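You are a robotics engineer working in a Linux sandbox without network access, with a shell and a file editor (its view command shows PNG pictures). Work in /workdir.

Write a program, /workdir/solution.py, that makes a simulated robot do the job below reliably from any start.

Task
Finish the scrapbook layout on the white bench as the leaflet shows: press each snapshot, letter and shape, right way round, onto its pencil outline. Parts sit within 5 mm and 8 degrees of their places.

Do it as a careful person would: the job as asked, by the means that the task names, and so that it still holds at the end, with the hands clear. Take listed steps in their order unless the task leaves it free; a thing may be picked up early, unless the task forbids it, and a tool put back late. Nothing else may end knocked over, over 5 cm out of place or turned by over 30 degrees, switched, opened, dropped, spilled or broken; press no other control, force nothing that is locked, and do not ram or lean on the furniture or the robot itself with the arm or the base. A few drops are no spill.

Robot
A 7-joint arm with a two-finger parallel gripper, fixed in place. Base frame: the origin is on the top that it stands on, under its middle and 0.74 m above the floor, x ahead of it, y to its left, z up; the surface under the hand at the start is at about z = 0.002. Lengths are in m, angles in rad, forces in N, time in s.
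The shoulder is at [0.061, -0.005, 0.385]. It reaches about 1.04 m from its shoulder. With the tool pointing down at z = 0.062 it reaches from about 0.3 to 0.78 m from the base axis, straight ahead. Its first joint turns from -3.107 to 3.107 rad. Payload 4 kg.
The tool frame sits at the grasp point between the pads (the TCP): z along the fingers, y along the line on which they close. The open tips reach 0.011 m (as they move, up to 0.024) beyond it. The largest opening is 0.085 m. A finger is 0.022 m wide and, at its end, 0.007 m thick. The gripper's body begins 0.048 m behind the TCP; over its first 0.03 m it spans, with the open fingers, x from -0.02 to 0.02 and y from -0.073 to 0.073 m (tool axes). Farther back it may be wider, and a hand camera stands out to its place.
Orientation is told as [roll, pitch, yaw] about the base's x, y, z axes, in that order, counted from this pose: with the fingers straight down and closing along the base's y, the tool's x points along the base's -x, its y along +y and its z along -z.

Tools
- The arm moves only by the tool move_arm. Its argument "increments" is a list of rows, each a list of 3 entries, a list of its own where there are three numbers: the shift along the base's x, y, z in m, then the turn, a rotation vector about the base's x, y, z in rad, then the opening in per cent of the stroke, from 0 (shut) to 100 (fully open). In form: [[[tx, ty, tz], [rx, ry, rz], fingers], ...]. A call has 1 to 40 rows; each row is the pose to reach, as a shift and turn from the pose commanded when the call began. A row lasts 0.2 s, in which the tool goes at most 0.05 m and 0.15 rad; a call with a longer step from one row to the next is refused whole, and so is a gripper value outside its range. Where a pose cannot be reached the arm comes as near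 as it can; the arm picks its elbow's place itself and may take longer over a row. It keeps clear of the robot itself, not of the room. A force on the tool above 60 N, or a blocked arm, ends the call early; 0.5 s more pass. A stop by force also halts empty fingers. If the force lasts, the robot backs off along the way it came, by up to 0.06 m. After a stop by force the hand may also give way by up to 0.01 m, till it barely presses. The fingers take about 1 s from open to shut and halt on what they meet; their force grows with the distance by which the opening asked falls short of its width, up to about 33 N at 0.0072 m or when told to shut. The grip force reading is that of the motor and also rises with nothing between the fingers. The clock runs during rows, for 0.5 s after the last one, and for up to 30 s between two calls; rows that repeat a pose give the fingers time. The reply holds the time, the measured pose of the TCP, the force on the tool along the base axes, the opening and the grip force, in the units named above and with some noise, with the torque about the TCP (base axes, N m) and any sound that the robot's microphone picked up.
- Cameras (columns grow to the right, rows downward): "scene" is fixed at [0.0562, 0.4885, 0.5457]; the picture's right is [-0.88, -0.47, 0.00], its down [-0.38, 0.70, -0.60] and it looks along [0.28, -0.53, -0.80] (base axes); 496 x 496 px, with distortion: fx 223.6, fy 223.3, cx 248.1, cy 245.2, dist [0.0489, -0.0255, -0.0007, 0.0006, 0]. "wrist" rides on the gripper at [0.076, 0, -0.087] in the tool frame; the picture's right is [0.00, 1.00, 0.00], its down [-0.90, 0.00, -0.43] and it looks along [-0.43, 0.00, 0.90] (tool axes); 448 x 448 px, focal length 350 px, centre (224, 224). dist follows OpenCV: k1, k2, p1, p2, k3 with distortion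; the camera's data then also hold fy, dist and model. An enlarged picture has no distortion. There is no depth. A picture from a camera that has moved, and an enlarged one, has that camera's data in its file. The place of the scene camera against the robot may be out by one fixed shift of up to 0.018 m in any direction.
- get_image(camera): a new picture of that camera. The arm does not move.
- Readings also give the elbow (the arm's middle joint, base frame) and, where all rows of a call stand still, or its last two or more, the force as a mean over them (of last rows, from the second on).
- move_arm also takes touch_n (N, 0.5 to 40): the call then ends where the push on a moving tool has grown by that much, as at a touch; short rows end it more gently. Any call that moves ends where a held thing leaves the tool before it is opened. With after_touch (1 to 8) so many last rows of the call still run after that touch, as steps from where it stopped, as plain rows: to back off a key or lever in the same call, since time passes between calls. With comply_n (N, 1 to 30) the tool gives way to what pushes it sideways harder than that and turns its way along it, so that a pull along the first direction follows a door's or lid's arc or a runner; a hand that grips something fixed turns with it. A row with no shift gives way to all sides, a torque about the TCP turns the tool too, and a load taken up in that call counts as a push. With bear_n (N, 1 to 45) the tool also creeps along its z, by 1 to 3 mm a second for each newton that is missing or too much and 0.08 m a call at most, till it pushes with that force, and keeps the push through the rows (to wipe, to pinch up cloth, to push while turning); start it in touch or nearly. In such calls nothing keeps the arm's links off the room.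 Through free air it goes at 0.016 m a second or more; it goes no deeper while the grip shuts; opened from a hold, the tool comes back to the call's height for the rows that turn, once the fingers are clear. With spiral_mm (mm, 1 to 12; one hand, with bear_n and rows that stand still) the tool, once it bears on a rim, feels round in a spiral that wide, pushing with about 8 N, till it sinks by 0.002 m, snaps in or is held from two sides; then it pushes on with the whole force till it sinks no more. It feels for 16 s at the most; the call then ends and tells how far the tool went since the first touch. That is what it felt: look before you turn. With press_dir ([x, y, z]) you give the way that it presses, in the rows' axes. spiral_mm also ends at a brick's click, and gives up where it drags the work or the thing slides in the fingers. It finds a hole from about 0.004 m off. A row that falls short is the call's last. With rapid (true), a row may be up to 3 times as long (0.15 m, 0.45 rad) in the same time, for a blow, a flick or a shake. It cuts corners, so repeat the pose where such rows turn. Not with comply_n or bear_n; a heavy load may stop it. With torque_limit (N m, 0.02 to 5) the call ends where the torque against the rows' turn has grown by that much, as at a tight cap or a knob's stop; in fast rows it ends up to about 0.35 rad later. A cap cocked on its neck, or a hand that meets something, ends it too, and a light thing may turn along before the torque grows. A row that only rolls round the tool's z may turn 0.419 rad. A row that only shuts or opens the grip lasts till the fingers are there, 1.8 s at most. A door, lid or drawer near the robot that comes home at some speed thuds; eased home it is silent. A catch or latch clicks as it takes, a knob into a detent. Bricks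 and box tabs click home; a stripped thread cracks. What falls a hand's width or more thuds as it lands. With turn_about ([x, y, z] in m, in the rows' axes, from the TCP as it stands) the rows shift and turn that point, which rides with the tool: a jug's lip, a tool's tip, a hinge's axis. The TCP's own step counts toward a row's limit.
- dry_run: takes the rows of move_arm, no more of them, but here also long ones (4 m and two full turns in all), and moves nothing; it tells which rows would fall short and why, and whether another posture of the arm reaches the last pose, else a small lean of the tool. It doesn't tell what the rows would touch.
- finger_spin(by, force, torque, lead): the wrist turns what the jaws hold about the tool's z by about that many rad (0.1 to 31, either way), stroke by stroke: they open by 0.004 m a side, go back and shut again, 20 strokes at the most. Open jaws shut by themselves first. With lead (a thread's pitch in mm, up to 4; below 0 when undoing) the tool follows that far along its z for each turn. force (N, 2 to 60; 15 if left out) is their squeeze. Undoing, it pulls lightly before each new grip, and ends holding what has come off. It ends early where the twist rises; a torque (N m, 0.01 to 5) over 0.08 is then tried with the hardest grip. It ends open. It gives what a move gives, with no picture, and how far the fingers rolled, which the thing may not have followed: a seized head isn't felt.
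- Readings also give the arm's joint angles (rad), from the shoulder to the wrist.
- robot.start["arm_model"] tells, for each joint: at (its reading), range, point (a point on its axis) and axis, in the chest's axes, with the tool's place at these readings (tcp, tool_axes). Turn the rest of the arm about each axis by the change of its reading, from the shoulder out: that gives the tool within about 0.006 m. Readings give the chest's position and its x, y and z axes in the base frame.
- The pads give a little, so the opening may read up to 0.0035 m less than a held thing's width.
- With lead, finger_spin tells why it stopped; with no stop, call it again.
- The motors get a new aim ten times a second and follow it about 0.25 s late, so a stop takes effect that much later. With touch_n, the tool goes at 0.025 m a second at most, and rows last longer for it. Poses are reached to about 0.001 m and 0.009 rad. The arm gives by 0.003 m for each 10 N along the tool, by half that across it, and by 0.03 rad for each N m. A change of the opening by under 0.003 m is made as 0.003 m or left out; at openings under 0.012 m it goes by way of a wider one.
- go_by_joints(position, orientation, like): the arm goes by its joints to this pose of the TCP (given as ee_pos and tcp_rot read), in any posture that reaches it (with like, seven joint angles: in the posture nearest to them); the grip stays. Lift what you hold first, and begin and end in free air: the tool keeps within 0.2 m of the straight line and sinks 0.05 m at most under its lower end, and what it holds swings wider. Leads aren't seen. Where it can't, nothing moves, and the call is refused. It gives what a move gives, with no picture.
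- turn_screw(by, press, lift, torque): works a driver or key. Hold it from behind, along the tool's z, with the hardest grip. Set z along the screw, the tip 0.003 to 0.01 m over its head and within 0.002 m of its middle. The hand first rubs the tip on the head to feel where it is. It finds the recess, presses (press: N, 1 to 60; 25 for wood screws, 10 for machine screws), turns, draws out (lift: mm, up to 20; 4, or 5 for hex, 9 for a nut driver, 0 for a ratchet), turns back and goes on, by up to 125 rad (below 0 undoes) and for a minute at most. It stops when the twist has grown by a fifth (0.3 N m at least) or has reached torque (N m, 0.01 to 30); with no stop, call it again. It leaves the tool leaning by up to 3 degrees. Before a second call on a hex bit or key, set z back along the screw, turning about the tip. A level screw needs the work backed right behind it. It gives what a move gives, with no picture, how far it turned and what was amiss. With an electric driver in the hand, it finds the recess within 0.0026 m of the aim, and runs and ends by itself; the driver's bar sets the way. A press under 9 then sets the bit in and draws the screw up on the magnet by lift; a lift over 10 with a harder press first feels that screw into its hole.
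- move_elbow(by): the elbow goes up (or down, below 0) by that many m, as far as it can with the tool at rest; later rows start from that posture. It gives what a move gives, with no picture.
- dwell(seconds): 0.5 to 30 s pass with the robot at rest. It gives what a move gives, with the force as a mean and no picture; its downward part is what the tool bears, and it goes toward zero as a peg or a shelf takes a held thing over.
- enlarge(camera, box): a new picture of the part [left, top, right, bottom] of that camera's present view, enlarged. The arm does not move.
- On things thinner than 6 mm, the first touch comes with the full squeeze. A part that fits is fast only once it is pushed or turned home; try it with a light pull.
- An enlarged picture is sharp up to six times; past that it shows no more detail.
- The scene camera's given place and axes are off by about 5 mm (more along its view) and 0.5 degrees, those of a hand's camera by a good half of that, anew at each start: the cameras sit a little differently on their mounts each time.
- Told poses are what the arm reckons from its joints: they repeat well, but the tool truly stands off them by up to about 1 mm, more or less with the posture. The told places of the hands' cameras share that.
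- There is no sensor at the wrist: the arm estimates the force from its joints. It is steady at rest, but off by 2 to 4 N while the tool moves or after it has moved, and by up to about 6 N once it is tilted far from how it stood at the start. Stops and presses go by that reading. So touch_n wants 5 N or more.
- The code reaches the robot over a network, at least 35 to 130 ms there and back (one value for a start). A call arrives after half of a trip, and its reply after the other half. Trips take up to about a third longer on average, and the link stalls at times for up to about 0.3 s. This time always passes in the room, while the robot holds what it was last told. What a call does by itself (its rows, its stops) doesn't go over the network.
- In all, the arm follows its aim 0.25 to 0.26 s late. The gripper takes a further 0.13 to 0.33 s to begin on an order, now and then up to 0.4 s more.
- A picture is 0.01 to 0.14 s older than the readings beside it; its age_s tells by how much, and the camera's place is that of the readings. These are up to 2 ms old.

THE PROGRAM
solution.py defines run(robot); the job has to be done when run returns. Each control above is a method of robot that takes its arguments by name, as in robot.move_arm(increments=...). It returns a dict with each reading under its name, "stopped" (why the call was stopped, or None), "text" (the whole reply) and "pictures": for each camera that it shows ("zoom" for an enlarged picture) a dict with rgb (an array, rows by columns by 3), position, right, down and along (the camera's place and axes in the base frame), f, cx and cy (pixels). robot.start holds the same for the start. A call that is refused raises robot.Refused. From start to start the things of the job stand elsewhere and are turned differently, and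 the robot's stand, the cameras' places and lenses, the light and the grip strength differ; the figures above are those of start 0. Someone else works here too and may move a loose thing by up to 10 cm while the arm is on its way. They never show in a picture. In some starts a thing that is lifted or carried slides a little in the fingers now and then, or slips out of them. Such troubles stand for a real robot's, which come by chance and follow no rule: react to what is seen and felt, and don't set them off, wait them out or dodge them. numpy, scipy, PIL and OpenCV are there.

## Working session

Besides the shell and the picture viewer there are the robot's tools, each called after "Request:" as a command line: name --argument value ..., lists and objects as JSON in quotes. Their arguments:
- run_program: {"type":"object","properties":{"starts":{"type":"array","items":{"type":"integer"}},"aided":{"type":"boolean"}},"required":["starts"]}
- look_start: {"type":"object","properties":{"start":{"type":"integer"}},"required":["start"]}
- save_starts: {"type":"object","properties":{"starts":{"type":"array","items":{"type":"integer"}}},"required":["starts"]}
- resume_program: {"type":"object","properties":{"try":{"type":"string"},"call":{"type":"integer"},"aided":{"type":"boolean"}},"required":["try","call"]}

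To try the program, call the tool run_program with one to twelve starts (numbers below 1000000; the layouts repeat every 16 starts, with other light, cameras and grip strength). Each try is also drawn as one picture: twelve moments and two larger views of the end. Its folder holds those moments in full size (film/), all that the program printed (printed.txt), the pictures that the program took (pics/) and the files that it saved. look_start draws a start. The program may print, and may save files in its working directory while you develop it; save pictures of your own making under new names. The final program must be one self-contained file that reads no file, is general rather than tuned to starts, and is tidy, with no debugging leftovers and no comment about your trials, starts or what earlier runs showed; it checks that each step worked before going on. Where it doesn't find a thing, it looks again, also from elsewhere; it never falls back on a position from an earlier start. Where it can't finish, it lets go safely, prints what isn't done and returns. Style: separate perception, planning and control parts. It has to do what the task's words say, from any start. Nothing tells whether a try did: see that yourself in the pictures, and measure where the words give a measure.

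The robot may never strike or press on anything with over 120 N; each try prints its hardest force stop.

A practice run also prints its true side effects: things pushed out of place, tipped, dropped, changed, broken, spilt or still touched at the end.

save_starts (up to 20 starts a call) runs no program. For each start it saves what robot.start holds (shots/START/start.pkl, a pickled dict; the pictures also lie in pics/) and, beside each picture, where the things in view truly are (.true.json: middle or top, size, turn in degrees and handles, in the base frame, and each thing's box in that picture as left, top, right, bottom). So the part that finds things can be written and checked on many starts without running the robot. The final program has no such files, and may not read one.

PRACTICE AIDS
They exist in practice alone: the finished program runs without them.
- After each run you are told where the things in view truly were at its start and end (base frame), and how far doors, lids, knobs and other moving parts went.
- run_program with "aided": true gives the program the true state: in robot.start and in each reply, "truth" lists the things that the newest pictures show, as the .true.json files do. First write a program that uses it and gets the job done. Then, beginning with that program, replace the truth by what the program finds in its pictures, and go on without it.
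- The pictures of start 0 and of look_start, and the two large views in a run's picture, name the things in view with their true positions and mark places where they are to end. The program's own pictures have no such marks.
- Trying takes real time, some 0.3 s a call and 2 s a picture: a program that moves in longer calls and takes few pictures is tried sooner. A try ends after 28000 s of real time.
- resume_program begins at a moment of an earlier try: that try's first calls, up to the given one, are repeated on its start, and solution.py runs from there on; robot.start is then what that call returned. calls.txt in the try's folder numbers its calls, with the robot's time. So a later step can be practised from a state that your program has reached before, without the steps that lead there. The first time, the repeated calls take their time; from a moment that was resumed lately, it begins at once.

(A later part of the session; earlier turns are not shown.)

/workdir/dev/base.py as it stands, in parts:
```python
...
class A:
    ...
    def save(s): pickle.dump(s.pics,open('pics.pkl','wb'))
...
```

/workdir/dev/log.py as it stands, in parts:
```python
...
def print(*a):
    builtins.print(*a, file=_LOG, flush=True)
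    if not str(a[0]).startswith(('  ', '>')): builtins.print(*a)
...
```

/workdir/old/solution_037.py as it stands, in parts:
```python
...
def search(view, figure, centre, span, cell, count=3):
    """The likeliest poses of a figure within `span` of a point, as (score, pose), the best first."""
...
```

```bash
cd /workdir && python3 - <<'E'
from PIL import Image
d='runs/037_start2008/pics/'
names=['241_wrist','250_wrist','260_wrist','265_wrist','269_wrist','273_wrist','278_wrist','322_wrist','345_wrist']
W=Image.new('RGB',(448*3,448*3))
for i,n in enumerate(names): W.paste(Image.open(d+n+'.png').resize((448,448)),(448*(i%3),448*(i//3)))
W.save('v/r2008.png')
E
sed -n 208,232p runs/037_start2008/calls.txt | tr '\n' ';'; sed -n 299,316p runs/037_start2008/calls.txt | tr '\n' ';'
```

```text
208 301.7 s get_image;209 304.9 s go_by_joints;210 305.8 s move_arm;211 305.9 s get_image;212 306.2 s dry_run;213 307.6 s move_arm;214 309.4 s move_arm;215 311.1 s move_arm;216 312.2 s move_arm;217 313.4 s move_arm;218 316.6 s move_arm;219 316.6 s get_image;220 318.1 s move_arm;221 319.3 s move_arm;222 320.6 s move_arm;223 321.7 s move_arm;224 323.3 s move_arm;225 325.0 s move_arm;226 326.8 s move_arm;227 329.5 s go_by_joints;228 331.0 s move_arm;229 331.1 s get_image;230 331.9 s enlarge;231 340.6 s go_by_joints;232 341.5 s move_arm;299 399.9 s enlarge;300 402.4 s move_arm;301 403.5 s move_arm;302 404.7 s move_arm;303 406.3 s move_arm;304 407.2 s move_arm;305 408.2 s move_arm;306 409.2 s move_arm;307 410.3 s move_arm;308 411.5 s move_arm;309 412.8 s move_arm;310 412.9 s get_image;311 418.8 s go_by_joints;312 419.8 s move_arm;313 419.8 s get_image;314 420.0 s dry_run;315 421.4 s move_arm;316 423.1 s move_arm;
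```

View /workdir/v/r2008.png

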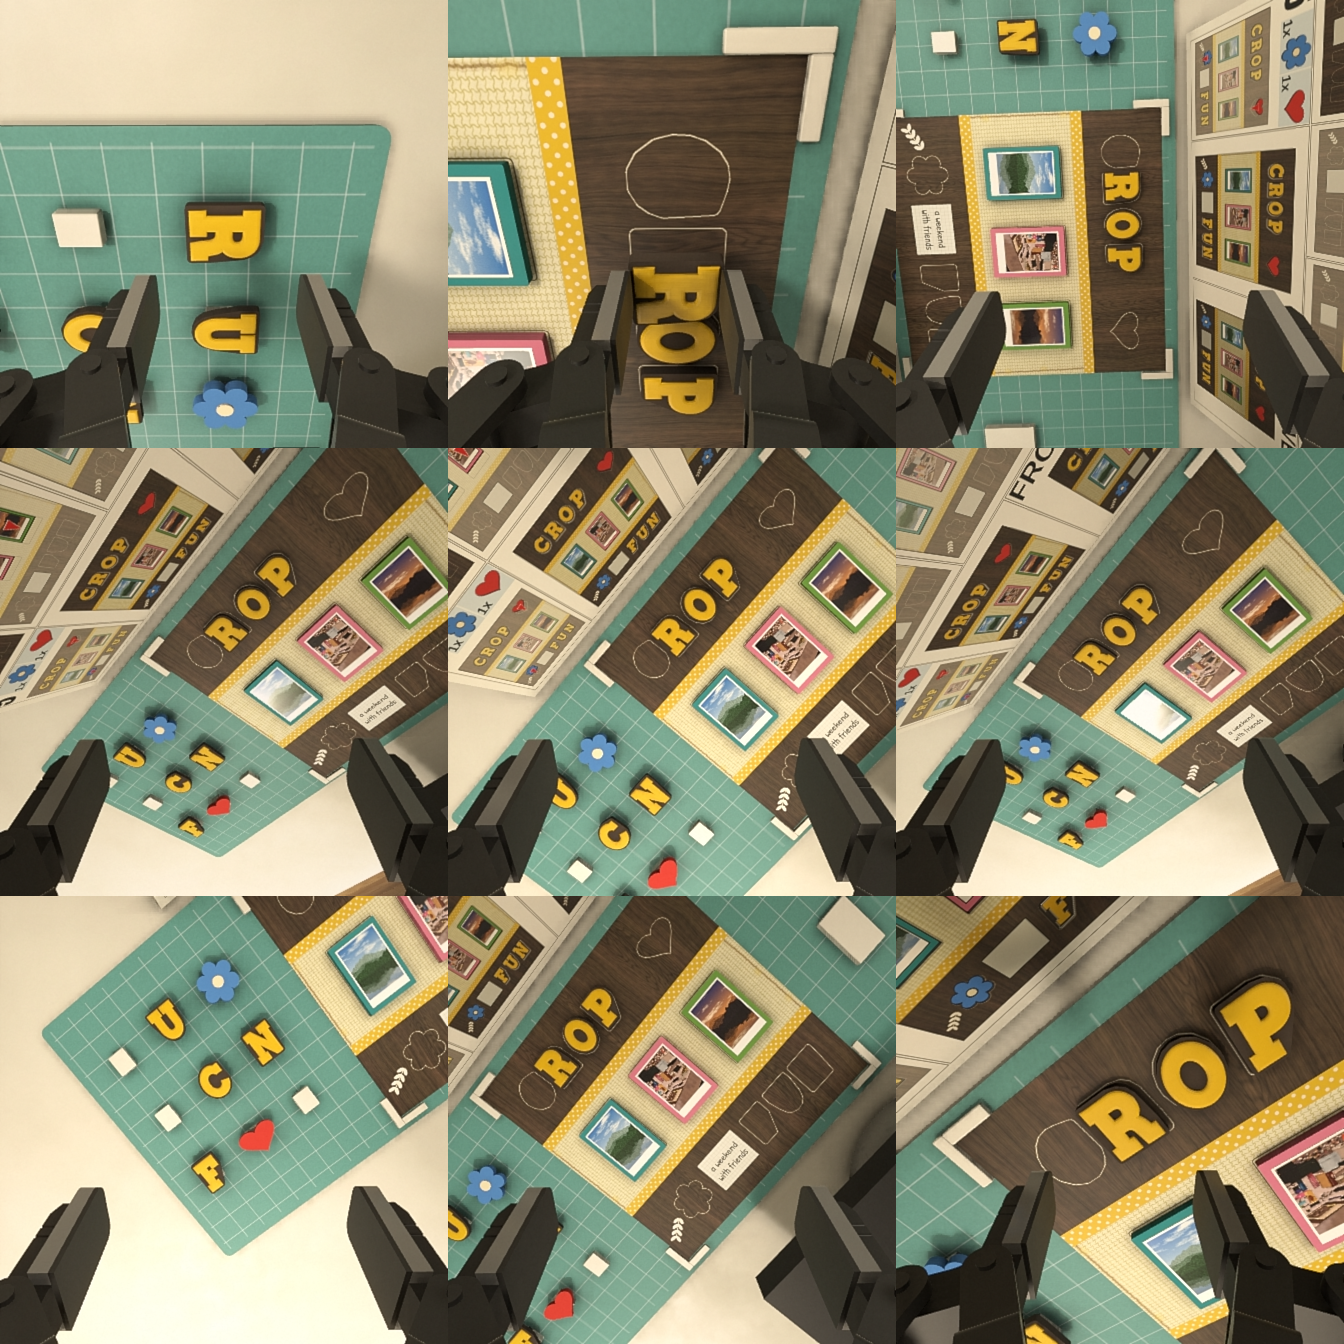

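```bash
cd /workdir && cat > solution.py <<'E'
def run(robot):
    s = robot.start
    print({k: s.get(k) for k in ("t", "ee_pos", "ft_force", "gripper_width", "grasp_force", "stopped")})
E
```

```text
(no output)
```

Request:
resume_program --try "runs/037_start2008" --call 221

```text
start 2008: the program ran to its end; ended at 319 s after 0 calls; force stops 0; side effects: sp r is still touched; picture: runs/039_start2008/film.png
truly, at the start (base frame, m): foam sticker c middle [0.318, 0.411, 0.014], turned -90.0 degrees; foam sticker r middle [0.396, 0.477, 0.014], turned -90.0 degrees; foam sticker o middle [0.24, 0.345, 0.014], turned -90.0 degrees; foam sticker p middle [0.318, 0.477, 0.014], turned -90.0 degrees; foam sticker f middle [0.24, 0.477, 0.014], turned -90.0 degrees; foam sticker u middle [0.396, 0.411, 0.014], turned -90.0 degrees; foam sticker n middle [0.318, 0.345, 0.014], turned -90.0 degrees; teal framed snapshot middle [0.39, -0.162, 0.014], turned -90.0 degrees; pink framed snapshot middle [0.27, -0.115, 0.014], turned -90.0 degrees; green framed snapshot middle [0.27, -0.21, 0.014], turned -90.0 degrees; red foam heart middle [0.237, 0.411, 0.014], turned -90.0 degrees; blue foam flower middle [0.396, 0.345, 0.015], turned -90.0 degrees; scrapbook layout leaflet middle [0.587, 0.136, 0.133], turned -90.0 degrees; pencil marked layout sheet middle [0.31, 0.12, 0.004], turned -90.0 degrees
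truly, at the end (base frame, m): foam sticker c middle [0.318, 0.411, 0.014], turned -90.0 degrees; foam sticker r middle [0.418, 0.19, 0.008], turned -90.0 degrees; foam sticker o middle [0.417, 0.148, 0.008], turned -90.0 degrees; foam sticker p middle [0.418, 0.108, 0.008], turned -90.0 degrees; foam sticker f middle [0.24, 0.477, 0.014], turned -90.0 degrees; foam sticker u middle [0.396, 0.411, 0.014], turned -90.0 degrees; foam sticker n middle [0.318, 0.345, 0.014], turned -90.0 degrees; teal framed snapshot middle [0.31, 0.209, 0.007], turned -90.0 degrees; pink framed snapshot middle [0.31, 0.12, 0.007], turned -90.0 degrees; green framed snapshot middle [0.31, 0.032, 0.007], turned -90.0 degrees; red foam heart middle [0.237, 0.411, 0.014], turned -90.0 degrees; blue foam flower middle [0.396, 0.345, 0.015], turned -90.0 degrees; pencil marked layout sheet middle [0.311, 0.12, 0.004], turned -90.0 degrees; scrapbook layout leaflet middle [0.587, 0.136, 0.133], turned -90.0 degrees
{'t': 319.3, 'ee_pos': [0.4183, 0.1929, 0.0338], 'ft_force': [-2.9, -0.7, 1.0], 'gripper_width': 0.0319, 'grasp_force': 0.4, 'stopped': "stopped in row 3: the force on the tool changed by as much as was asked; the commanded pose now lies on the row's line, as far along as the tool got"}
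```

Request:
resume_program --try "runs/037_start2008" --call 220

```text
start 2008: the program ran to its end; ended at 318 s after 0 calls; force stops 0; side effects: sp r is still touched; picture: runs/040_start2008/film.png
truly, at the start (base frame, m): foam sticker c middle [0.318, 0.411, 0.014], turned -90.0 degrees; foam sticker r middle [0.396, 0.477, 0.014], turned -90.0 degrees; foam sticker o middle [0.24, 0.345, 0.014], turned -90.0 degrees; foam sticker p middle [0.318, 0.477, 0.014], turned -90.0 degrees; foam sticker f middle [0.24, 0.477, 0.014], turned -90.0 degrees; foam sticker u middle [0.396, 0.411, 0.014], turned -90.0 degrees; foam sticker n middle [0.318, 0.345, 0.014], turned -90.0 degrees; teal framed snapshot middle [0.39, -0.162, 0.014], turned -90.0 degrees; pink framed snapshot middle [0.27, -0.115, 0.014], turned -90.0 degrees; green framed snapshot middle [0.27, -0.21, 0.014], turned -90.0 degrees; red foam heart middle [0.237, 0.411, 0.014], turned -90.0 degrees; blue foam flower middle [0.396, 0.345, 0.015], turned -90.0 degrees; scrapbook layout leaflet middle [0.587, 0.136, 0.133], turned -90.0 degrees; pencil marked layout sheet middle [0.31, 0.12, 0.004], turned -90.0 degrees
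truly, at the end (base frame, m): foam sticker c middle [0.318, 0.411, 0.014], turned -90.0 degrees; foam sticker r middle [0.418, 0.19, 0.012], turned -90.0 degrees; foam sticker o middle [0.417, 0.148, 0.008], turned -90.0 degrees; foam sticker p middle [0.418, 0.108, 0.008], turned -90.0 degrees; foam sticker f middle [0.24, 0.477, 0.014], turned -90.0 degrees; foam sticker u middle [0.396, 0.411, 0.014], turned -90.0 degrees; foam sticker n middle [0.318, 0.345, 0.014], turned -90.0 degrees; teal framed snapshot middle [0.31, 0.209, 0.007], turned -90.0 degrees; pink framed snapshot middle [0.31, 0.12, 0.007], turned -90.0 degrees; green framed snapshot middle [0.31, 0.032, 0.007], turned -90.0 degrees; red foam heart middle [0.237, 0.411, 0.014], turned -90.0 degrees; blue foam flower middle [0.396, 0.345, 0.015], turned -90.0 degrees; pencil marked layout sheet middle [0.311, 0.12, 0.004], turned -90.0 degrees; scrapbook layout leaflet middle [0.587, 0.136, 0.133], turned -90.0 degrees
{'t': 318.1, 'ee_pos': [0.418, 0.1925, 0.0374], 'ft_force': [-2.6, -0.5, -0.7], 'gripper_width': 0.0346, 'grasp_force': 4.9, 'stopped': None}
```

Request:
resume_program --try "runs/037_start2008" --call 222

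```text
start 2008: the program ran to its end; ended at 321 s after 0 calls; force stops 0; side effects: sp r is still touched; picture: runs/041_start2008/film.png
truly, at the start (base frame, m): foam sticker c middle [0.318, 0.411, 0.014], turned -90.0 degrees; foam sticker r middle [0.396, 0.477, 0.014], turned -90.0 degrees; foam sticker o middle [0.24, 0.345, 0.014], turned -90.0 degrees; foam sticker p middle [0.318, 0.477, 0.014], turned -90.0 degrees; foam sticker f middle [0.24, 0.477, 0.014], turned -90.0 degrees; foam sticker u middle [0.396, 0.411, 0.014], turned -90.0 degrees; foam sticker n middle [0.318, 0.345, 0.014], turned -90.0 degrees; teal framed snapshot middle [0.39, -0.162, 0.014], turned -90.0 degrees; pink framed snapshot middle [0.27, -0.115, 0.014], turned -90.0 degrees; green framed snapshot middle [0.27, -0.21, 0.014], turned -90.0 degrees; red foam heart middle [0.237, 0.411, 0.014], turned -90.0 degrees; blue foam flower middle [0.396, 0.345, 0.015], turned -90.0 degrees; scrapbook layout leaflet middle [0.587, 0.136, 0.133], turned -90.0 degrees; pencil marked layout sheet middle [0.31, 0.12, 0.004], turned -90.0 degrees
truly, at the end (base frame, m): foam sticker c middle [0.318, 0.411, 0.014], turned -90.0 degrees; foam sticker r middle [0.418, 0.19, 0.008], turned -90.0 degrees; foam sticker o middle [0.417, 0.148, 0.008], turned -90.0 degrees; foam sticker p middle [0.418, 0.108, 0.008], turned -90.0 degrees; foam sticker f middle [0.24, 0.477, 0.014], turned -90.0 degrees; foam sticker u middle [0.396, 0.411, 0.014], turned -90.0 degrees; foam sticker n middle [0.318, 0.345, 0.014], turned -90.0 degrees; teal framed snapshot middle [0.31, 0.209, 0.007], turned -90.0 degrees; pink framed snapshot middle [0.31, 0.12, 0.007],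 turned -90.0 degrees; green framed snapshot middle [0.31, 0.032, 0.007], turned -90.0 degrees; red foam heart middle [0.237, 0.411, 0.014], turned -90.0 degrees; blue foam flower middle [0.396, 0.345, 0.015], turned -90.0 degrees; pencil marked layout sheet middle [0.311, 0.12, 0.004], turned -90.0 degrees; scrapbook layout leaflet middle [0.587, 0.136, 0.133], turned -90.0 degrees
{'t': 320.6, 'ee_pos': [0.4183, 0.1929, 0.0341], 'ft_force': [-2.7, -0.2, 0.1], 'gripper_width': 0.0319, 'grasp_force': 0.1, 'stopped': "stopped in row 3: the force on the tool changed by as much as was asked; the commanded pose now lies on the row's line, as far along as the tool got"}
```

Request:
resume_program --try "runs/037_start2010" --call 116

```text
start 2010: the program ran to its end; ended at 188 s after 0 calls; force stops 0; side effects: sp pink is still touched; picture: runs/042_start2010/film.png
truly, at the start (base frame, m): foam sticker c middle [0.318, 0.461, 0.014], turned -90.0 degrees; foam sticker r middle [0.396, 0.527, 0.014], turned -90.0 degrees; foam sticker o middle [0.24, 0.395, 0.014], turned -90.0 degrees; foam sticker p middle [0.318, 0.527, 0.014], turned -90.0 degrees; foam sticker f middle [0.24, 0.527, 0.014], turned -90.0 degrees; foam sticker u middle [0.396, 0.461, 0.014], turned -90.0 degrees; foam sticker n middle [0.318, 0.395, 0.014], turned -90.0 degrees; teal framed snapshot middle [0.39, -0.112, 0.014], turned -90.0 degrees; pink framed snapshot middle [0.27, -0.065, 0.014], turned -90.0 degrees; green framed snapshot middle [0.27, -0.16, 0.014], turned -90.0 degrees; red foam heart middle [0.237, 0.461, 0.014], turned -90.0 degrees; blue foam flower middle [0.396, 0.395, 0.015], turned -90.0 degrees; scrapbook layout leaflet middle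 [0.579, 0.17, 0.133], turned -90.0 degrees; pencil marked layout sheet middle [0.31, 0.17, 0.004], turned -90.0 degrees
truly, at the end (base frame, m): foam sticker c middle [0.318, 0.461, 0.014], turned -90.0 degrees; foam sticker r middle [0.396, 0.527, 0.014], turned -90.0 degrees; foam sticker o middle [0.24, 0.395, 0.014], turned -90.0 degrees; foam sticker p middle [0.318, 0.527, 0.014], turned -90.0 degrees; foam sticker f middle [0.24, 0.527, 0.014], turned -90.0 degrees; foam sticker u middle [0.396, 0.461, 0.014], turned -90.0 degrees; foam sticker n middle [0.318, 0.395, 0.014], turned -90.0 degrees; pink framed snapshot middle [0.311, 0.169, 0.007], turned -90.0 degrees; green framed snapshot middle [0.31, 0.081, 0.007], turned -90.0 degrees; red foam heart middle [0.237, 0.461, 0.014], turned -90.0 degrees; blue foam flower middle [0.396, 0.395, 0.015], turned -90.0 degrees; pencil marked layout sheet middle [0.31, 0.17, 0.004], turned -90.0 degrees; scrapbook layout leaflet middle [0.579, 0.17, 0.133], turned -90.0 degrees
{'t': 187.7, 'ee_pos': [0.3112, 0.1692, 0.0339], 'ft_force': [1.6, -1.1, 11.6], 'gripper_width': 0.0, 'grasp_force': 34.7, 'stopped': None}
```

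Request:
resume_program --try "runs/037_start2010" --call 111

```text
start 2010: the program ran to its end; ended at 183 s after 0 calls; force stops 0; side effects: none; picture: runs/043_start2010/film.png
truly, at the start (base frame, m): foam sticker c middle [0.318, 0.461, 0.014], turned -90.0 degrees; foam sticker r middle [0.396, 0.527, 0.014], turned -90.0 degrees; foam sticker o middle [0.24, 0.395, 0.014], turned -90.0 degrees; foam sticker p middle [0.318, 0.527, 0.014], turned -90.0 degrees; foam sticker f middle [0.24, 0.527, 0.014], turned -90.0 degrees; foam sticker u middle [0.396, 0.461, 0.014], turned -90.0 degrees; foam sticker n middle [0.318, 0.395, 0.014], turned -90.0 degrees; teal framed snapshot middle [0.39, -0.112, 0.014], turned -90.0 degrees; pink framed snapshot middle [0.27, -0.065, 0.014], turned -90.0 degrees; green framed snapshot middle [0.27, -0.16, 0.014], turned -90.0 degrees; red foam heart middle [0.237, 0.461, 0.014], turned -90.0 degrees; blue foam flower middle [0.396, 0.395, 0.015], turned -90.0 degrees; scrapbook layout leaflet middle [0.579, 0.17, 0.133], turned -90.0 degrees; pencil marked layout sheet middle [0.31, 0.17, 0.004], turned -90.0 degrees
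truly, at the end (base frame, m): foam sticker c middle [0.318, 0.461, 0.014], turned -90.0 degrees; foam sticker r middle [0.396, 0.527, 0.014], turned -90.0 degrees; foam sticker o middle [0.24, 0.395, 0.014], turned -90.0 degrees; foam sticker p middle [0.318, 0.527, 0.014], turned -90.0 degrees; foam sticker f middle [0.24, 0.527, 0.014], turned -90.0 degrees; foam sticker u middle [0.396, 0.461, 0.014], turned -90.0 degrees; foam sticker n middle [0.318, 0.395, 0.014], turned -90.0 degrees; pink framed snapshot middle [0.311, 0.169, 0.007], turned -90.0 degrees; green framed snapshot middle [0.31, 0.081, 0.007], turned -90.0 degrees; red foam heart middle [0.237, 0.461, 0.014], turned -90.0 degrees; blue foam flower middle [0.396, 0.395, 0.015], turned -90.0 degrees; pencil marked layout sheet middle [0.31, 0.17, 0.004], turned -90.0 degrees; scrapbook layout leaflet middle [0.579, 0.17, 0.133], turned -90.0 degrees
{'t': 182.6, 'ee_pos': [0.3109, 0.1691, 0.0369], 'ft_force': [0.8, -2.5, 0.3], 'gripper_width': 0.0, 'grasp_force': 34.9, 'stopped': "stopped in row 4: the force on the tool changed by as much as was asked; the commanded pose now lies on the row's line, as far along as the tool got"}
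```

Request:
resume_program --try "runs/037_start2010" --call 110

```text
start 2010: the program ran to its end; ended at 181 s after 0 calls; force stops 0; side effects: none; picture: runs/044_start2010/film.png
truly, at the start (base frame, m): foam sticker c middle [0.318, 0.461, 0.014], turned -90.0 degrees; foam sticker r middle [0.396, 0.527, 0.014], turned -90.0 degrees; foam sticker o middle [0.24, 0.395, 0.014], turned -90.0 degrees; foam sticker p middle [0.318, 0.527, 0.014], turned -90.0 degrees; foam sticker f middle [0.24, 0.527, 0.014], turned -90.0 degrees; foam sticker u middle [0.396, 0.461, 0.014], turned -90.0 degrees; foam sticker n middle [0.318, 0.395, 0.014], turned -90.0 degrees; teal framed snapshot middle [0.39, -0.112, 0.014], turned -90.0 degrees; pink framed snapshot middle [0.27, -0.065, 0.014], turned -90.0 degrees; green framed snapshot middle [0.27, -0.16, 0.014], turned -90.0 degrees; red foam heart middle [0.237, 0.461, 0.014], turned -90.0 degrees; blue foam flower middle [0.396, 0.395, 0.015], turned -90.0 degrees; scrapbook layout leaflet middle [0.579, 0.17, 0.133], turned -90.0 degrees; pencil marked layout sheet middle [0.31, 0.17, 0.004], turned -90.0 degrees
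truly, at the end (base frame, m): foam sticker c middle [0.318, 0.461, 0.014], turned -90.0 degrees; foam sticker r middle [0.396, 0.527, 0.014], turned -90.0 degrees; foam sticker o middle [0.24, 0.395, 0.014], turned -90.0 degrees; foam sticker p middle [0.318, 0.527, 0.014], turned -90.0 degrees; foam sticker f middle [0.24, 0.527, 0.014], turned -90.0 degrees; foam sticker u middle [0.396, 0.461, 0.014], turned -90.0 degrees; foam sticker n middle [0.318, 0.395, 0.014], turned -90.0 degrees; pink framed snapshot middle [0.311, 0.169, 0.007], turned -90.0 degrees; green framed snapshot middle [0.31, 0.081, 0.007], turned -90.0 degrees; red foam heart middle [0.237, 0.461, 0.014], turned -90.0 degrees; blue foam flower middle [0.396, 0.395, 0.015], turned -90.0 degrees; pencil marked layout sheet middle [0.31, 0.17, 0.004], turned -90.0 degrees; scrapbook layout leaflet middle [0.579, 0.17, 0.133], turned -90.0 degrees
{'t': 181.2, 'ee_pos': [0.3107, 0.1689, 0.0417], 'ft_force': [-0.3, -1.9, 4.1], 'gripper_width': 0.0, 'grasp_force': 35.3, 'stopped': None}
```

```bash
cd /workdir && cp old/solution_037.py solution.py && python3 - <<'E'
import re,glob,numpy as np
rows=[]
for f in sorted(glob.glob('runs/03[1468]_*/log.txt')):
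    L=open(f).read().split('\n')
    for i,l in enumerate(L):
        if l.startswith('> press'):
            seq=[]
            for m in L[i+1:i+40]:
                if m.startswith('>') or ' pic ' in m: break
                g=re.search(r'#\d+ t\S+ (\S+) \[(.*?)\].* F \[(.*?)\]',m)
                if g: seq.append((g.group(1),float(g.group(2).split(',')[2]),float(g.group(3).split(',')[2])))
            k=[j for j,s in enumerate(seq) if s[0].endswith('T')]
            if not k: continue
            k=k[0]; idle=seq[k-1][2]; top=max(s[2] for s in seq[k:]); n=sum(s[0]=='n2' for s in seq[k+1:])
            rows.append((idle,top,n,seq[-1][2]))
a=np.array(rows); print(len(a))
for j,n in enumerate(('idle','top reading','steps','after')): print(n,np.percentile(a[:,j],[0,2,10,50,90,98,100]).round(1))
print('top-after',np.percentile(a[:,1]-a[:,3],[0,2,10,50,90,100]).round(1)); print(np.bincount(a[:,2].astype(int)))
E
md5sum solution.py
```

```text
156
idle [-2.  -1.9 -1.   0.3  1.9  3.1  4.1]
top reading [ 7.3  7.5  8.   9.6 11.8 13.9 14.4]
steps [2. 2. 2. 3. 3. 3. 4.]
after [-3.3 -2.8 -1.6 -0.3  0.7  1.4  3.5]
top-after [ 6.5  7.1  8.4  9.8 12.6 15.7]
[ 0  0 72 81  3]
3bdff751be0bbf2fe315d2a80dd00a34  solution.py
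```

Request:
run_program --starts '[2012,2013,2014,2015]'

```text
start 2012: the program ran to its end; ended at 599 s after 441 calls; force stops 0; side effects: none; picture: runs/045_start2012/film.png
truly, at the start (base frame, m): foam sticker c middle [0.318, 0.461, 0.014], turned -90.0 degrees; foam sticker r middle [0.396, 0.527, 0.014], turned -90.0 degrees; foam sticker o middle [0.24, 0.395, 0.014], turned -90.0 degrees; foam sticker p middle [0.318, 0.527, 0.014], turned -90.0 degrees; foam sticker f middle [0.24, 0.527, 0.014], turned -90.0 degrees; foam sticker u middle [0.396, 0.461, 0.014], turned -90.0 degrees; foam sticker n middle [0.318, 0.395, 0.014], turned -90.0 degrees; teal framed snapshot middle [0.39, -0.112, 0.014], turned -90.0 degrees; pink framed snapshot middle [0.27, -0.065, 0.014], turned -90.0 degrees; green framed snapshot middle [0.27, -0.16, 0.014], turned -90.0 degrees; red foam heart middle [0.237, 0.461, 0.014], turned -90.0 degrees; blue foam flower middle [0.396, 0.395, 0.015], turned -90.0 degrees; pencil marked layout sheet middle [0.31, 0.17, 0.004], turned -90.0 degrees
truly, at the end (base frame, m): foam sticker c middle [0.417, 0.278, 0.008], turned -90.0 degrees; foam sticker r middle [0.416, 0.238, 0.008], turned -92.0 degrees; foam sticker o middle [0.416, 0.199, 0.008], turned -90.0 degrees; foam sticker p middle [0.417, 0.159, 0.008], turned -90.0 degrees; foam sticker f middle [0.203, 0.141, 0.008], turned -91.0 degrees; foam sticker u middle [0.203, 0.1, 0.008], turned -91.0 degrees; foam sticker n middle [0.203, 0.062, 0.008], turned -90.0 degrees; teal framed snapshot middle [0.31, 0.258, 0.007], turned -90.0 degrees; pink framed snapshot middle [0.31, 0.171, 0.007], turned -90.0 degrees; green framed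 snapshot middle [0.31, 0.082, 0.007], turned -90.0 degrees; red foam heart middle [0.414, 0.07, 0.007], turned -90.0 degrees; blue foam flower middle [0.204, 0.26, 0.008], turned -90.0 degrees; pencil marked layout sheet middle [0.31, 0.17, 0.004], turned -90.0 degrees; scrapbook layout leaflet middle [0.579, 0.17, 0.133], turned -90.0 degrees
All parts are pressed onto their outlines.

start 2013: the program ran to its end; ended at 942 s after 673 calls; force stops 0; side effects: none; picture: runs/045_start2013/film.png
truly, at the start (base frame, m): foam sticker c middle [0.318, 0.411, 0.014], turned -90.0 degrees; foam sticker r middle [0.396, 0.477, 0.014], turned -90.0 degrees; foam sticker o middle [0.24, 0.345, 0.014], turned -90.0 degrees; foam sticker p middle [0.318, 0.477, 0.014], turned -90.0 degrees; foam sticker f middle [0.24, 0.477, 0.014], turned -90.0 degrees; foam sticker u middle [0.396, 0.411, 0.014], turned -90.0 degrees; foam sticker n middle [0.318, 0.345, 0.014], turned -90.0 degrees; teal framed snapshot middle [0.39, -0.162, 0.014], turned -90.0 degrees; pink framed snapshot middle [0.27, -0.115, 0.014], turned -90.0 degrees; green framed snapshot middle [0.27, -0.21, 0.014], turned -90.0 degrees; red foam heart middle [0.237, 0.411, 0.014], turned -90.0 degrees; blue foam flower middle [0.396, 0.345, 0.015], turned -90.0 degrees; scrapbook layout leaflet middle [0.579, 0.12, 0.133], turned -90.0 degrees; pencil marked layout sheet middle [0.31, 0.12, 0.004], turned -90.0 degrees
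truly, at the end (base frame, m): foam sticker c middle [0.417, 0.227, 0.008], turned -90.0 degrees; foam sticker r middle [0.418, 0.189, 0.008], turned -90.0 degrees; foam sticker o middle [0.417, 0.148, 0.008], turned -91.0 degrees; foam sticker p middle [0.418, 0.108, 0.008], turned -88.0 degrees; foam sticker f middle [0.203, 0.09, 0.008], turned -91.0 degrees; foam sticker u middle [0.204, 0.05, 0.008], turned -90.0 degrees; foam sticker n middle [0.203, 0.011, 0.008], turned -91.0 degrees; teal framed snapshot middle [0.31, 0.208, 0.007], turned -90.0 degrees; pink framed snapshot middle [0.311, 0.12, 0.007], turned -90.0 degrees; green framed snapshot middle [0.31, 0.033, 0.007], turned -89.0 degrees; red foam heart middle [0.414, 0.02, 0.007], turned -90.0 degrees; blue foam flower middle [0.204, 0.21, 0.008], turned -90.0 degrees; pencil marked layout sheet middle [0.31, 0.12, 0.004], turned -90.0 degrees; scrapbook layout leaflet middle [0.579, 0.12, 0.133], turned -90.0 degrees
While laying the green snapshot: stopped in row 8: the held thing left the tool; the commanded pose is now the measured one
While laying the letter R: stopped in row 7: the held thing left the tool; the commanded pose is now the measured one
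While laying the letter R: stopped in row 4: the held thing left the tool; the commanded pose is now the measured one
While laying the letter C: stopped in row 3: the held thing left the tool; the commanded pose is now the measured one
All parts are pressed onto their outlines.

start 2014: the program ran to its end; ended at 590 s after 437 calls; force stops 0; side effects: none; picture: runs/045_start2014/film.png
truly, at the start (base frame, m): foam sticker c middle [0.318, 0.411, 0.014], turned -90.0 degrees; foam sticker r middle [0.396, 0.477, 0.014], turned -90.0 degrees; foam sticker o middle [0.24, 0.345, 0.014], turned -90.0 degrees; foam sticker p middle [0.318, 0.477, 0.014], turned -90.0 degrees; foam sticker f middle [0.24, 0.477, 0.014], turned -90.0 degrees; foam sticker u middle [0.396, 0.411, 0.014], turned -90.0 degrees; foam sticker n middle [0.318, 0.345, 0.014], turned -90.0 degrees; teal framed snapshot middle [0.39, -0.162, 0.014], turned -90.0 degrees; pink framed snapshot middle [0.27, -0.115, 0.014], turned -90.0 degrees; green framed snapshot middle [0.27, -0.21, 0.014], turned -90.0 degrees; red foam heart middle [0.237, 0.411, 0.014], turned -90.0 degrees; blue foam flower middle [0.396, 0.345, 0.015], turned -90.0 degrees; scrapbook layout leaflet middle [0.579, 0.12, 0.133], turned -90.0 degrees; pencil marked layout sheet middle [0.31, 0.12, 0.004], turned -90.0 degrees
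truly, at the end (base frame, m): foam sticker c middle [0.417, 0.228, 0.008], turned -90.0 degrees; foam sticker r middle [0.417, 0.188, 0.008], turned -91.0 degrees; foam sticker o middle [0.418, 0.148, 0.008], turned -90.0 degrees; foam sticker p middle [0.417, 0.108, 0.008], turned -91.0 degrees; foam sticker f middle [0.203, 0.091, 0.008], turned -90.0 degrees; foam sticker u middle [0.203, 0.052, 0.008], turned -90.0 degrees; foam sticker n middle [0.204, 0.012, 0.008], turned -91.0 degrees; teal framed snapshot middle [0.311, 0.208, 0.007], turned -90.0 degrees; pink framed snapshot middle [0.31, 0.12, 0.007], turned -90.0 degrees; green framed snapshot middle [0.311, 0.032, 0.007], turned -90.0 degrees; red foam heart middle [0.414, 0.02, 0.007], turned -90.0 degrees; blue foam flower middle [0.204, 0.21, 0.008], turned -90.0 degrees; pencil marked layout sheet middle [0.311, 0.12, 0.004], turned -90.0 degrees; scrapbook layout leaflet middle [0.579, 0.12, 0.133], turned -90.0 degrees
All parts are pressed onto their outlines.

start 2015: the program ran to its end; ended at 665 s after 482 calls; force stops 0; side effects: none; picture: runs/045_start2015/film.png
truly, at the start (base frame, m): foam sticker c middle [0.318, 0.411, 0.014], turned -90.0 degrees; foam sticker r middle [0.396, 0.477, 0.014], turned -90.0 degrees; foam sticker o middle [0.24, 0.345, 0.014], turned -90.0 degrees; foam sticker p middle [0.318, 0.477, 0.014], turned -90.0 degrees; foam sticker f middle [0.24, 0.477, 0.014], turned -90.0 degrees; foam sticker u middle [0.396, 0.411, 0.014], turned -90.0 degrees; foam sticker n middle [0.318, 0.345, 0.014], turned -90.0 degrees; teal framed snapshot middle [0.39, -0.162, 0.014], turned -90.0 degrees; pink framed snapshot middle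 [0.27, -0.115, 0.014], turned -90.0 degrees; green framed snapshot middle [0.27, -0.21, 0.014], turned -90.0 degrees; red foam heart middle [0.237, 0.411, 0.014], turned -90.0 degrees; blue foam flower middle [0.396, 0.345, 0.015], turned -90.0 degrees; scrapbook layout leaflet middle [0.579, 0.12, 0.133], turned -90.0 degrees; pencil marked layout sheet middle [0.31, 0.12, 0.004], turned -90.0 degrees
truly, at the end (base frame, m): foam sticker c middle [0.417, 0.228, 0.008], turned -89.0 degrees; foam sticker r middle [0.417, 0.188, 0.008], turned -91.0 degrees; foam sticker o middle [0.418, 0.148, 0.008], turned -89.0 degrees; foam sticker p middle [0.417, 0.108, 0.008], turned -92.0 degrees; foam sticker f middle [0.203, 0.092, 0.008], turned -91.0 degrees; foam sticker u middle [0.203, 0.051, 0.008], turned -91.0 degrees; foam sticker n middle [0.203, 0.012, 0.008], turned -90.0 degrees; teal framed snapshot middle [0.311, 0.208, 0.007], turned -90.0 degrees; pink framed snapshot middle [0.311, 0.12, 0.007], turned -90.0 degrees; green framed snapshot middle [0.31, 0.032, 0.007], turned -90.0 degrees; red foam heart middle [0.414, 0.02, 0.007], turned -90.0 degrees; blue foam flower middle [0.204, 0.209, 0.008], turned -90.0 degrees; pencil marked layout sheet middle [0.31, 0.12, 0.004], turned -90.0 degrees; scrapbook layout leaflet middle [0.579, 0.12, 0.133], turned -90.0 degrees
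While laying the letter N: stopped in row 7: the held thing left the tool; the commanded pose is now the measured one
All parts are pressed onto their outlines.
```

```bash
cd /workdir && python3 - <<'E'
from PIL import Image, ImageDraw
import glob
ds=sorted(glob.glob('runs/037_*'))+sorted(glob.glob('runs/045_*'))
W=Image.new('RGB',(340*4,340*4))
for i,d in enumerate(ds):
    f=sorted(glob.glob(d+'/pics/*_wrist.png'),key=lambda p:int(p.split('/')[-1].split('_')[0]))[-1]
    im=Image.open(f).convert('RGB').resize((340,340),Image.LANCZOS); ImageDraw.Draw(im).text((4,4),d[-4:],fill=(255,0,0))
    W.paste(im,(340*(i%4),340*(i//4)))
W.save('v/ends.png')
E
cmp solution.py runs/045_start2015/solution.py && cmp solution.py runs/037_start2000/solution.py && echo same; cat runs/037_*/printed.txt runs/045_*/printed.txt | grep -c "left the tool"; grep -l "left the tool" runs/037_*/printed.txt runs/045_*/printed.txt | wc -l
```

```text
same
10
6
```

View /workdir/v/ends.png

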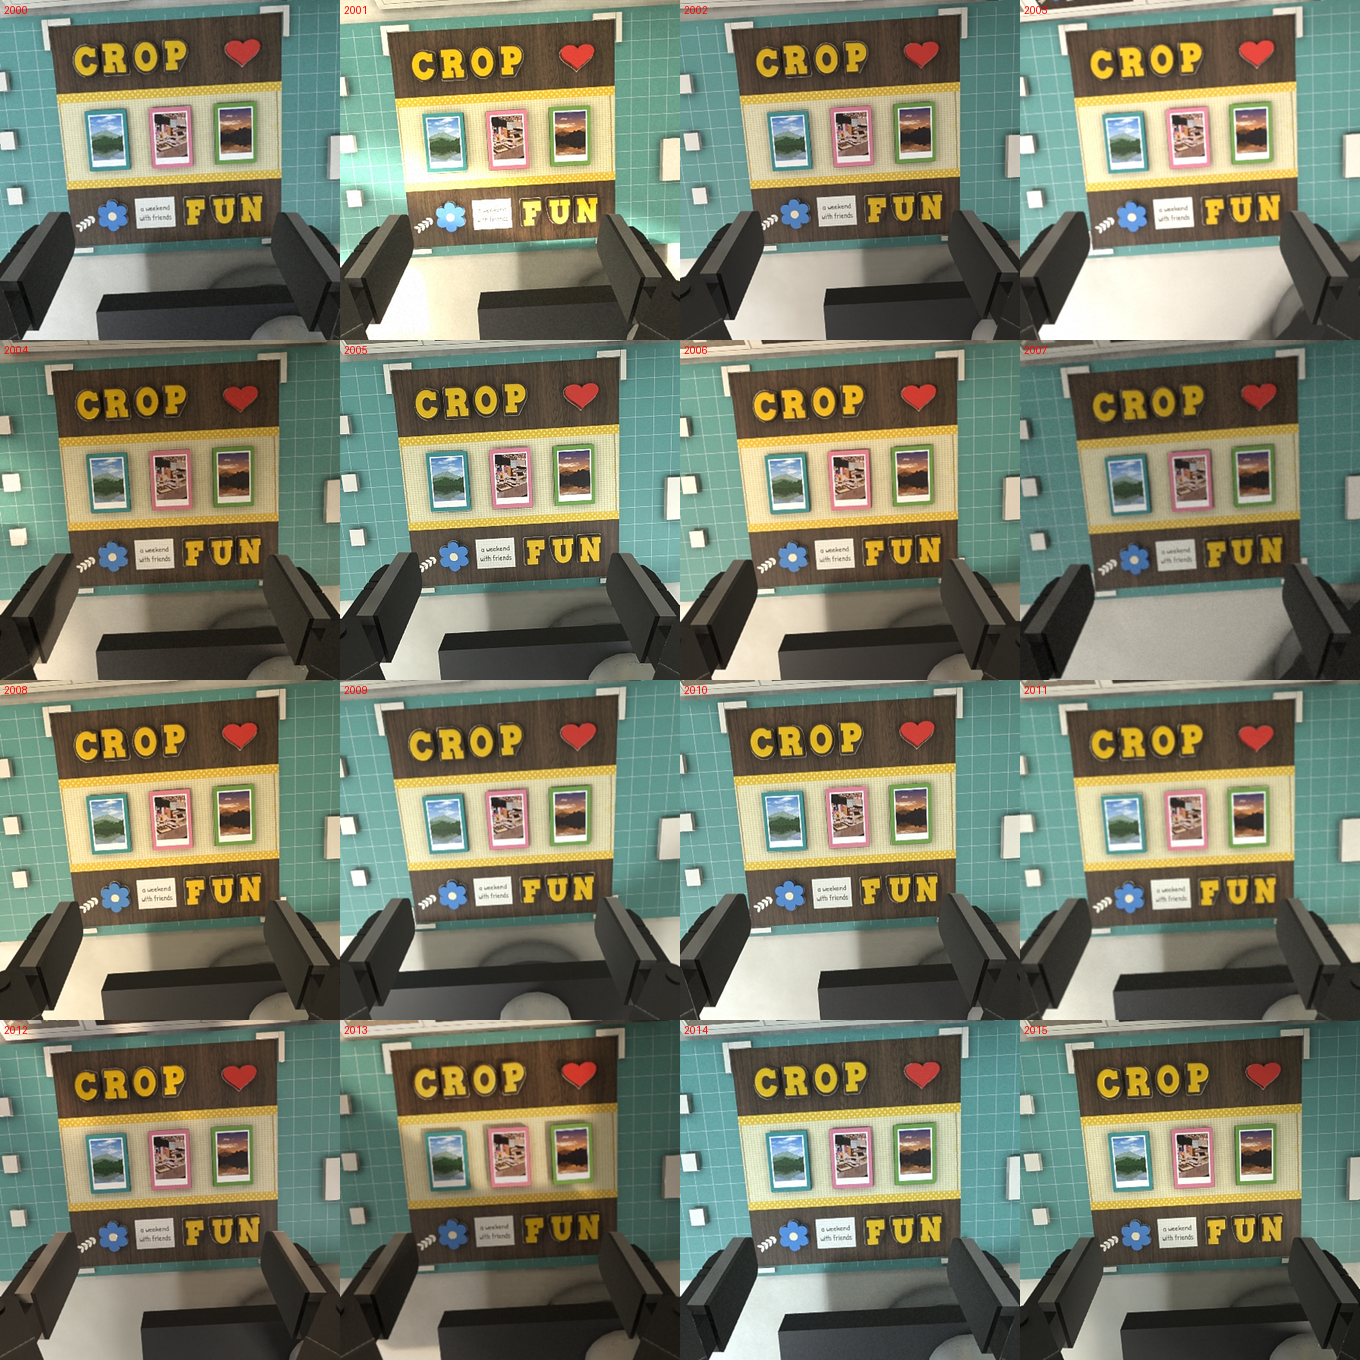

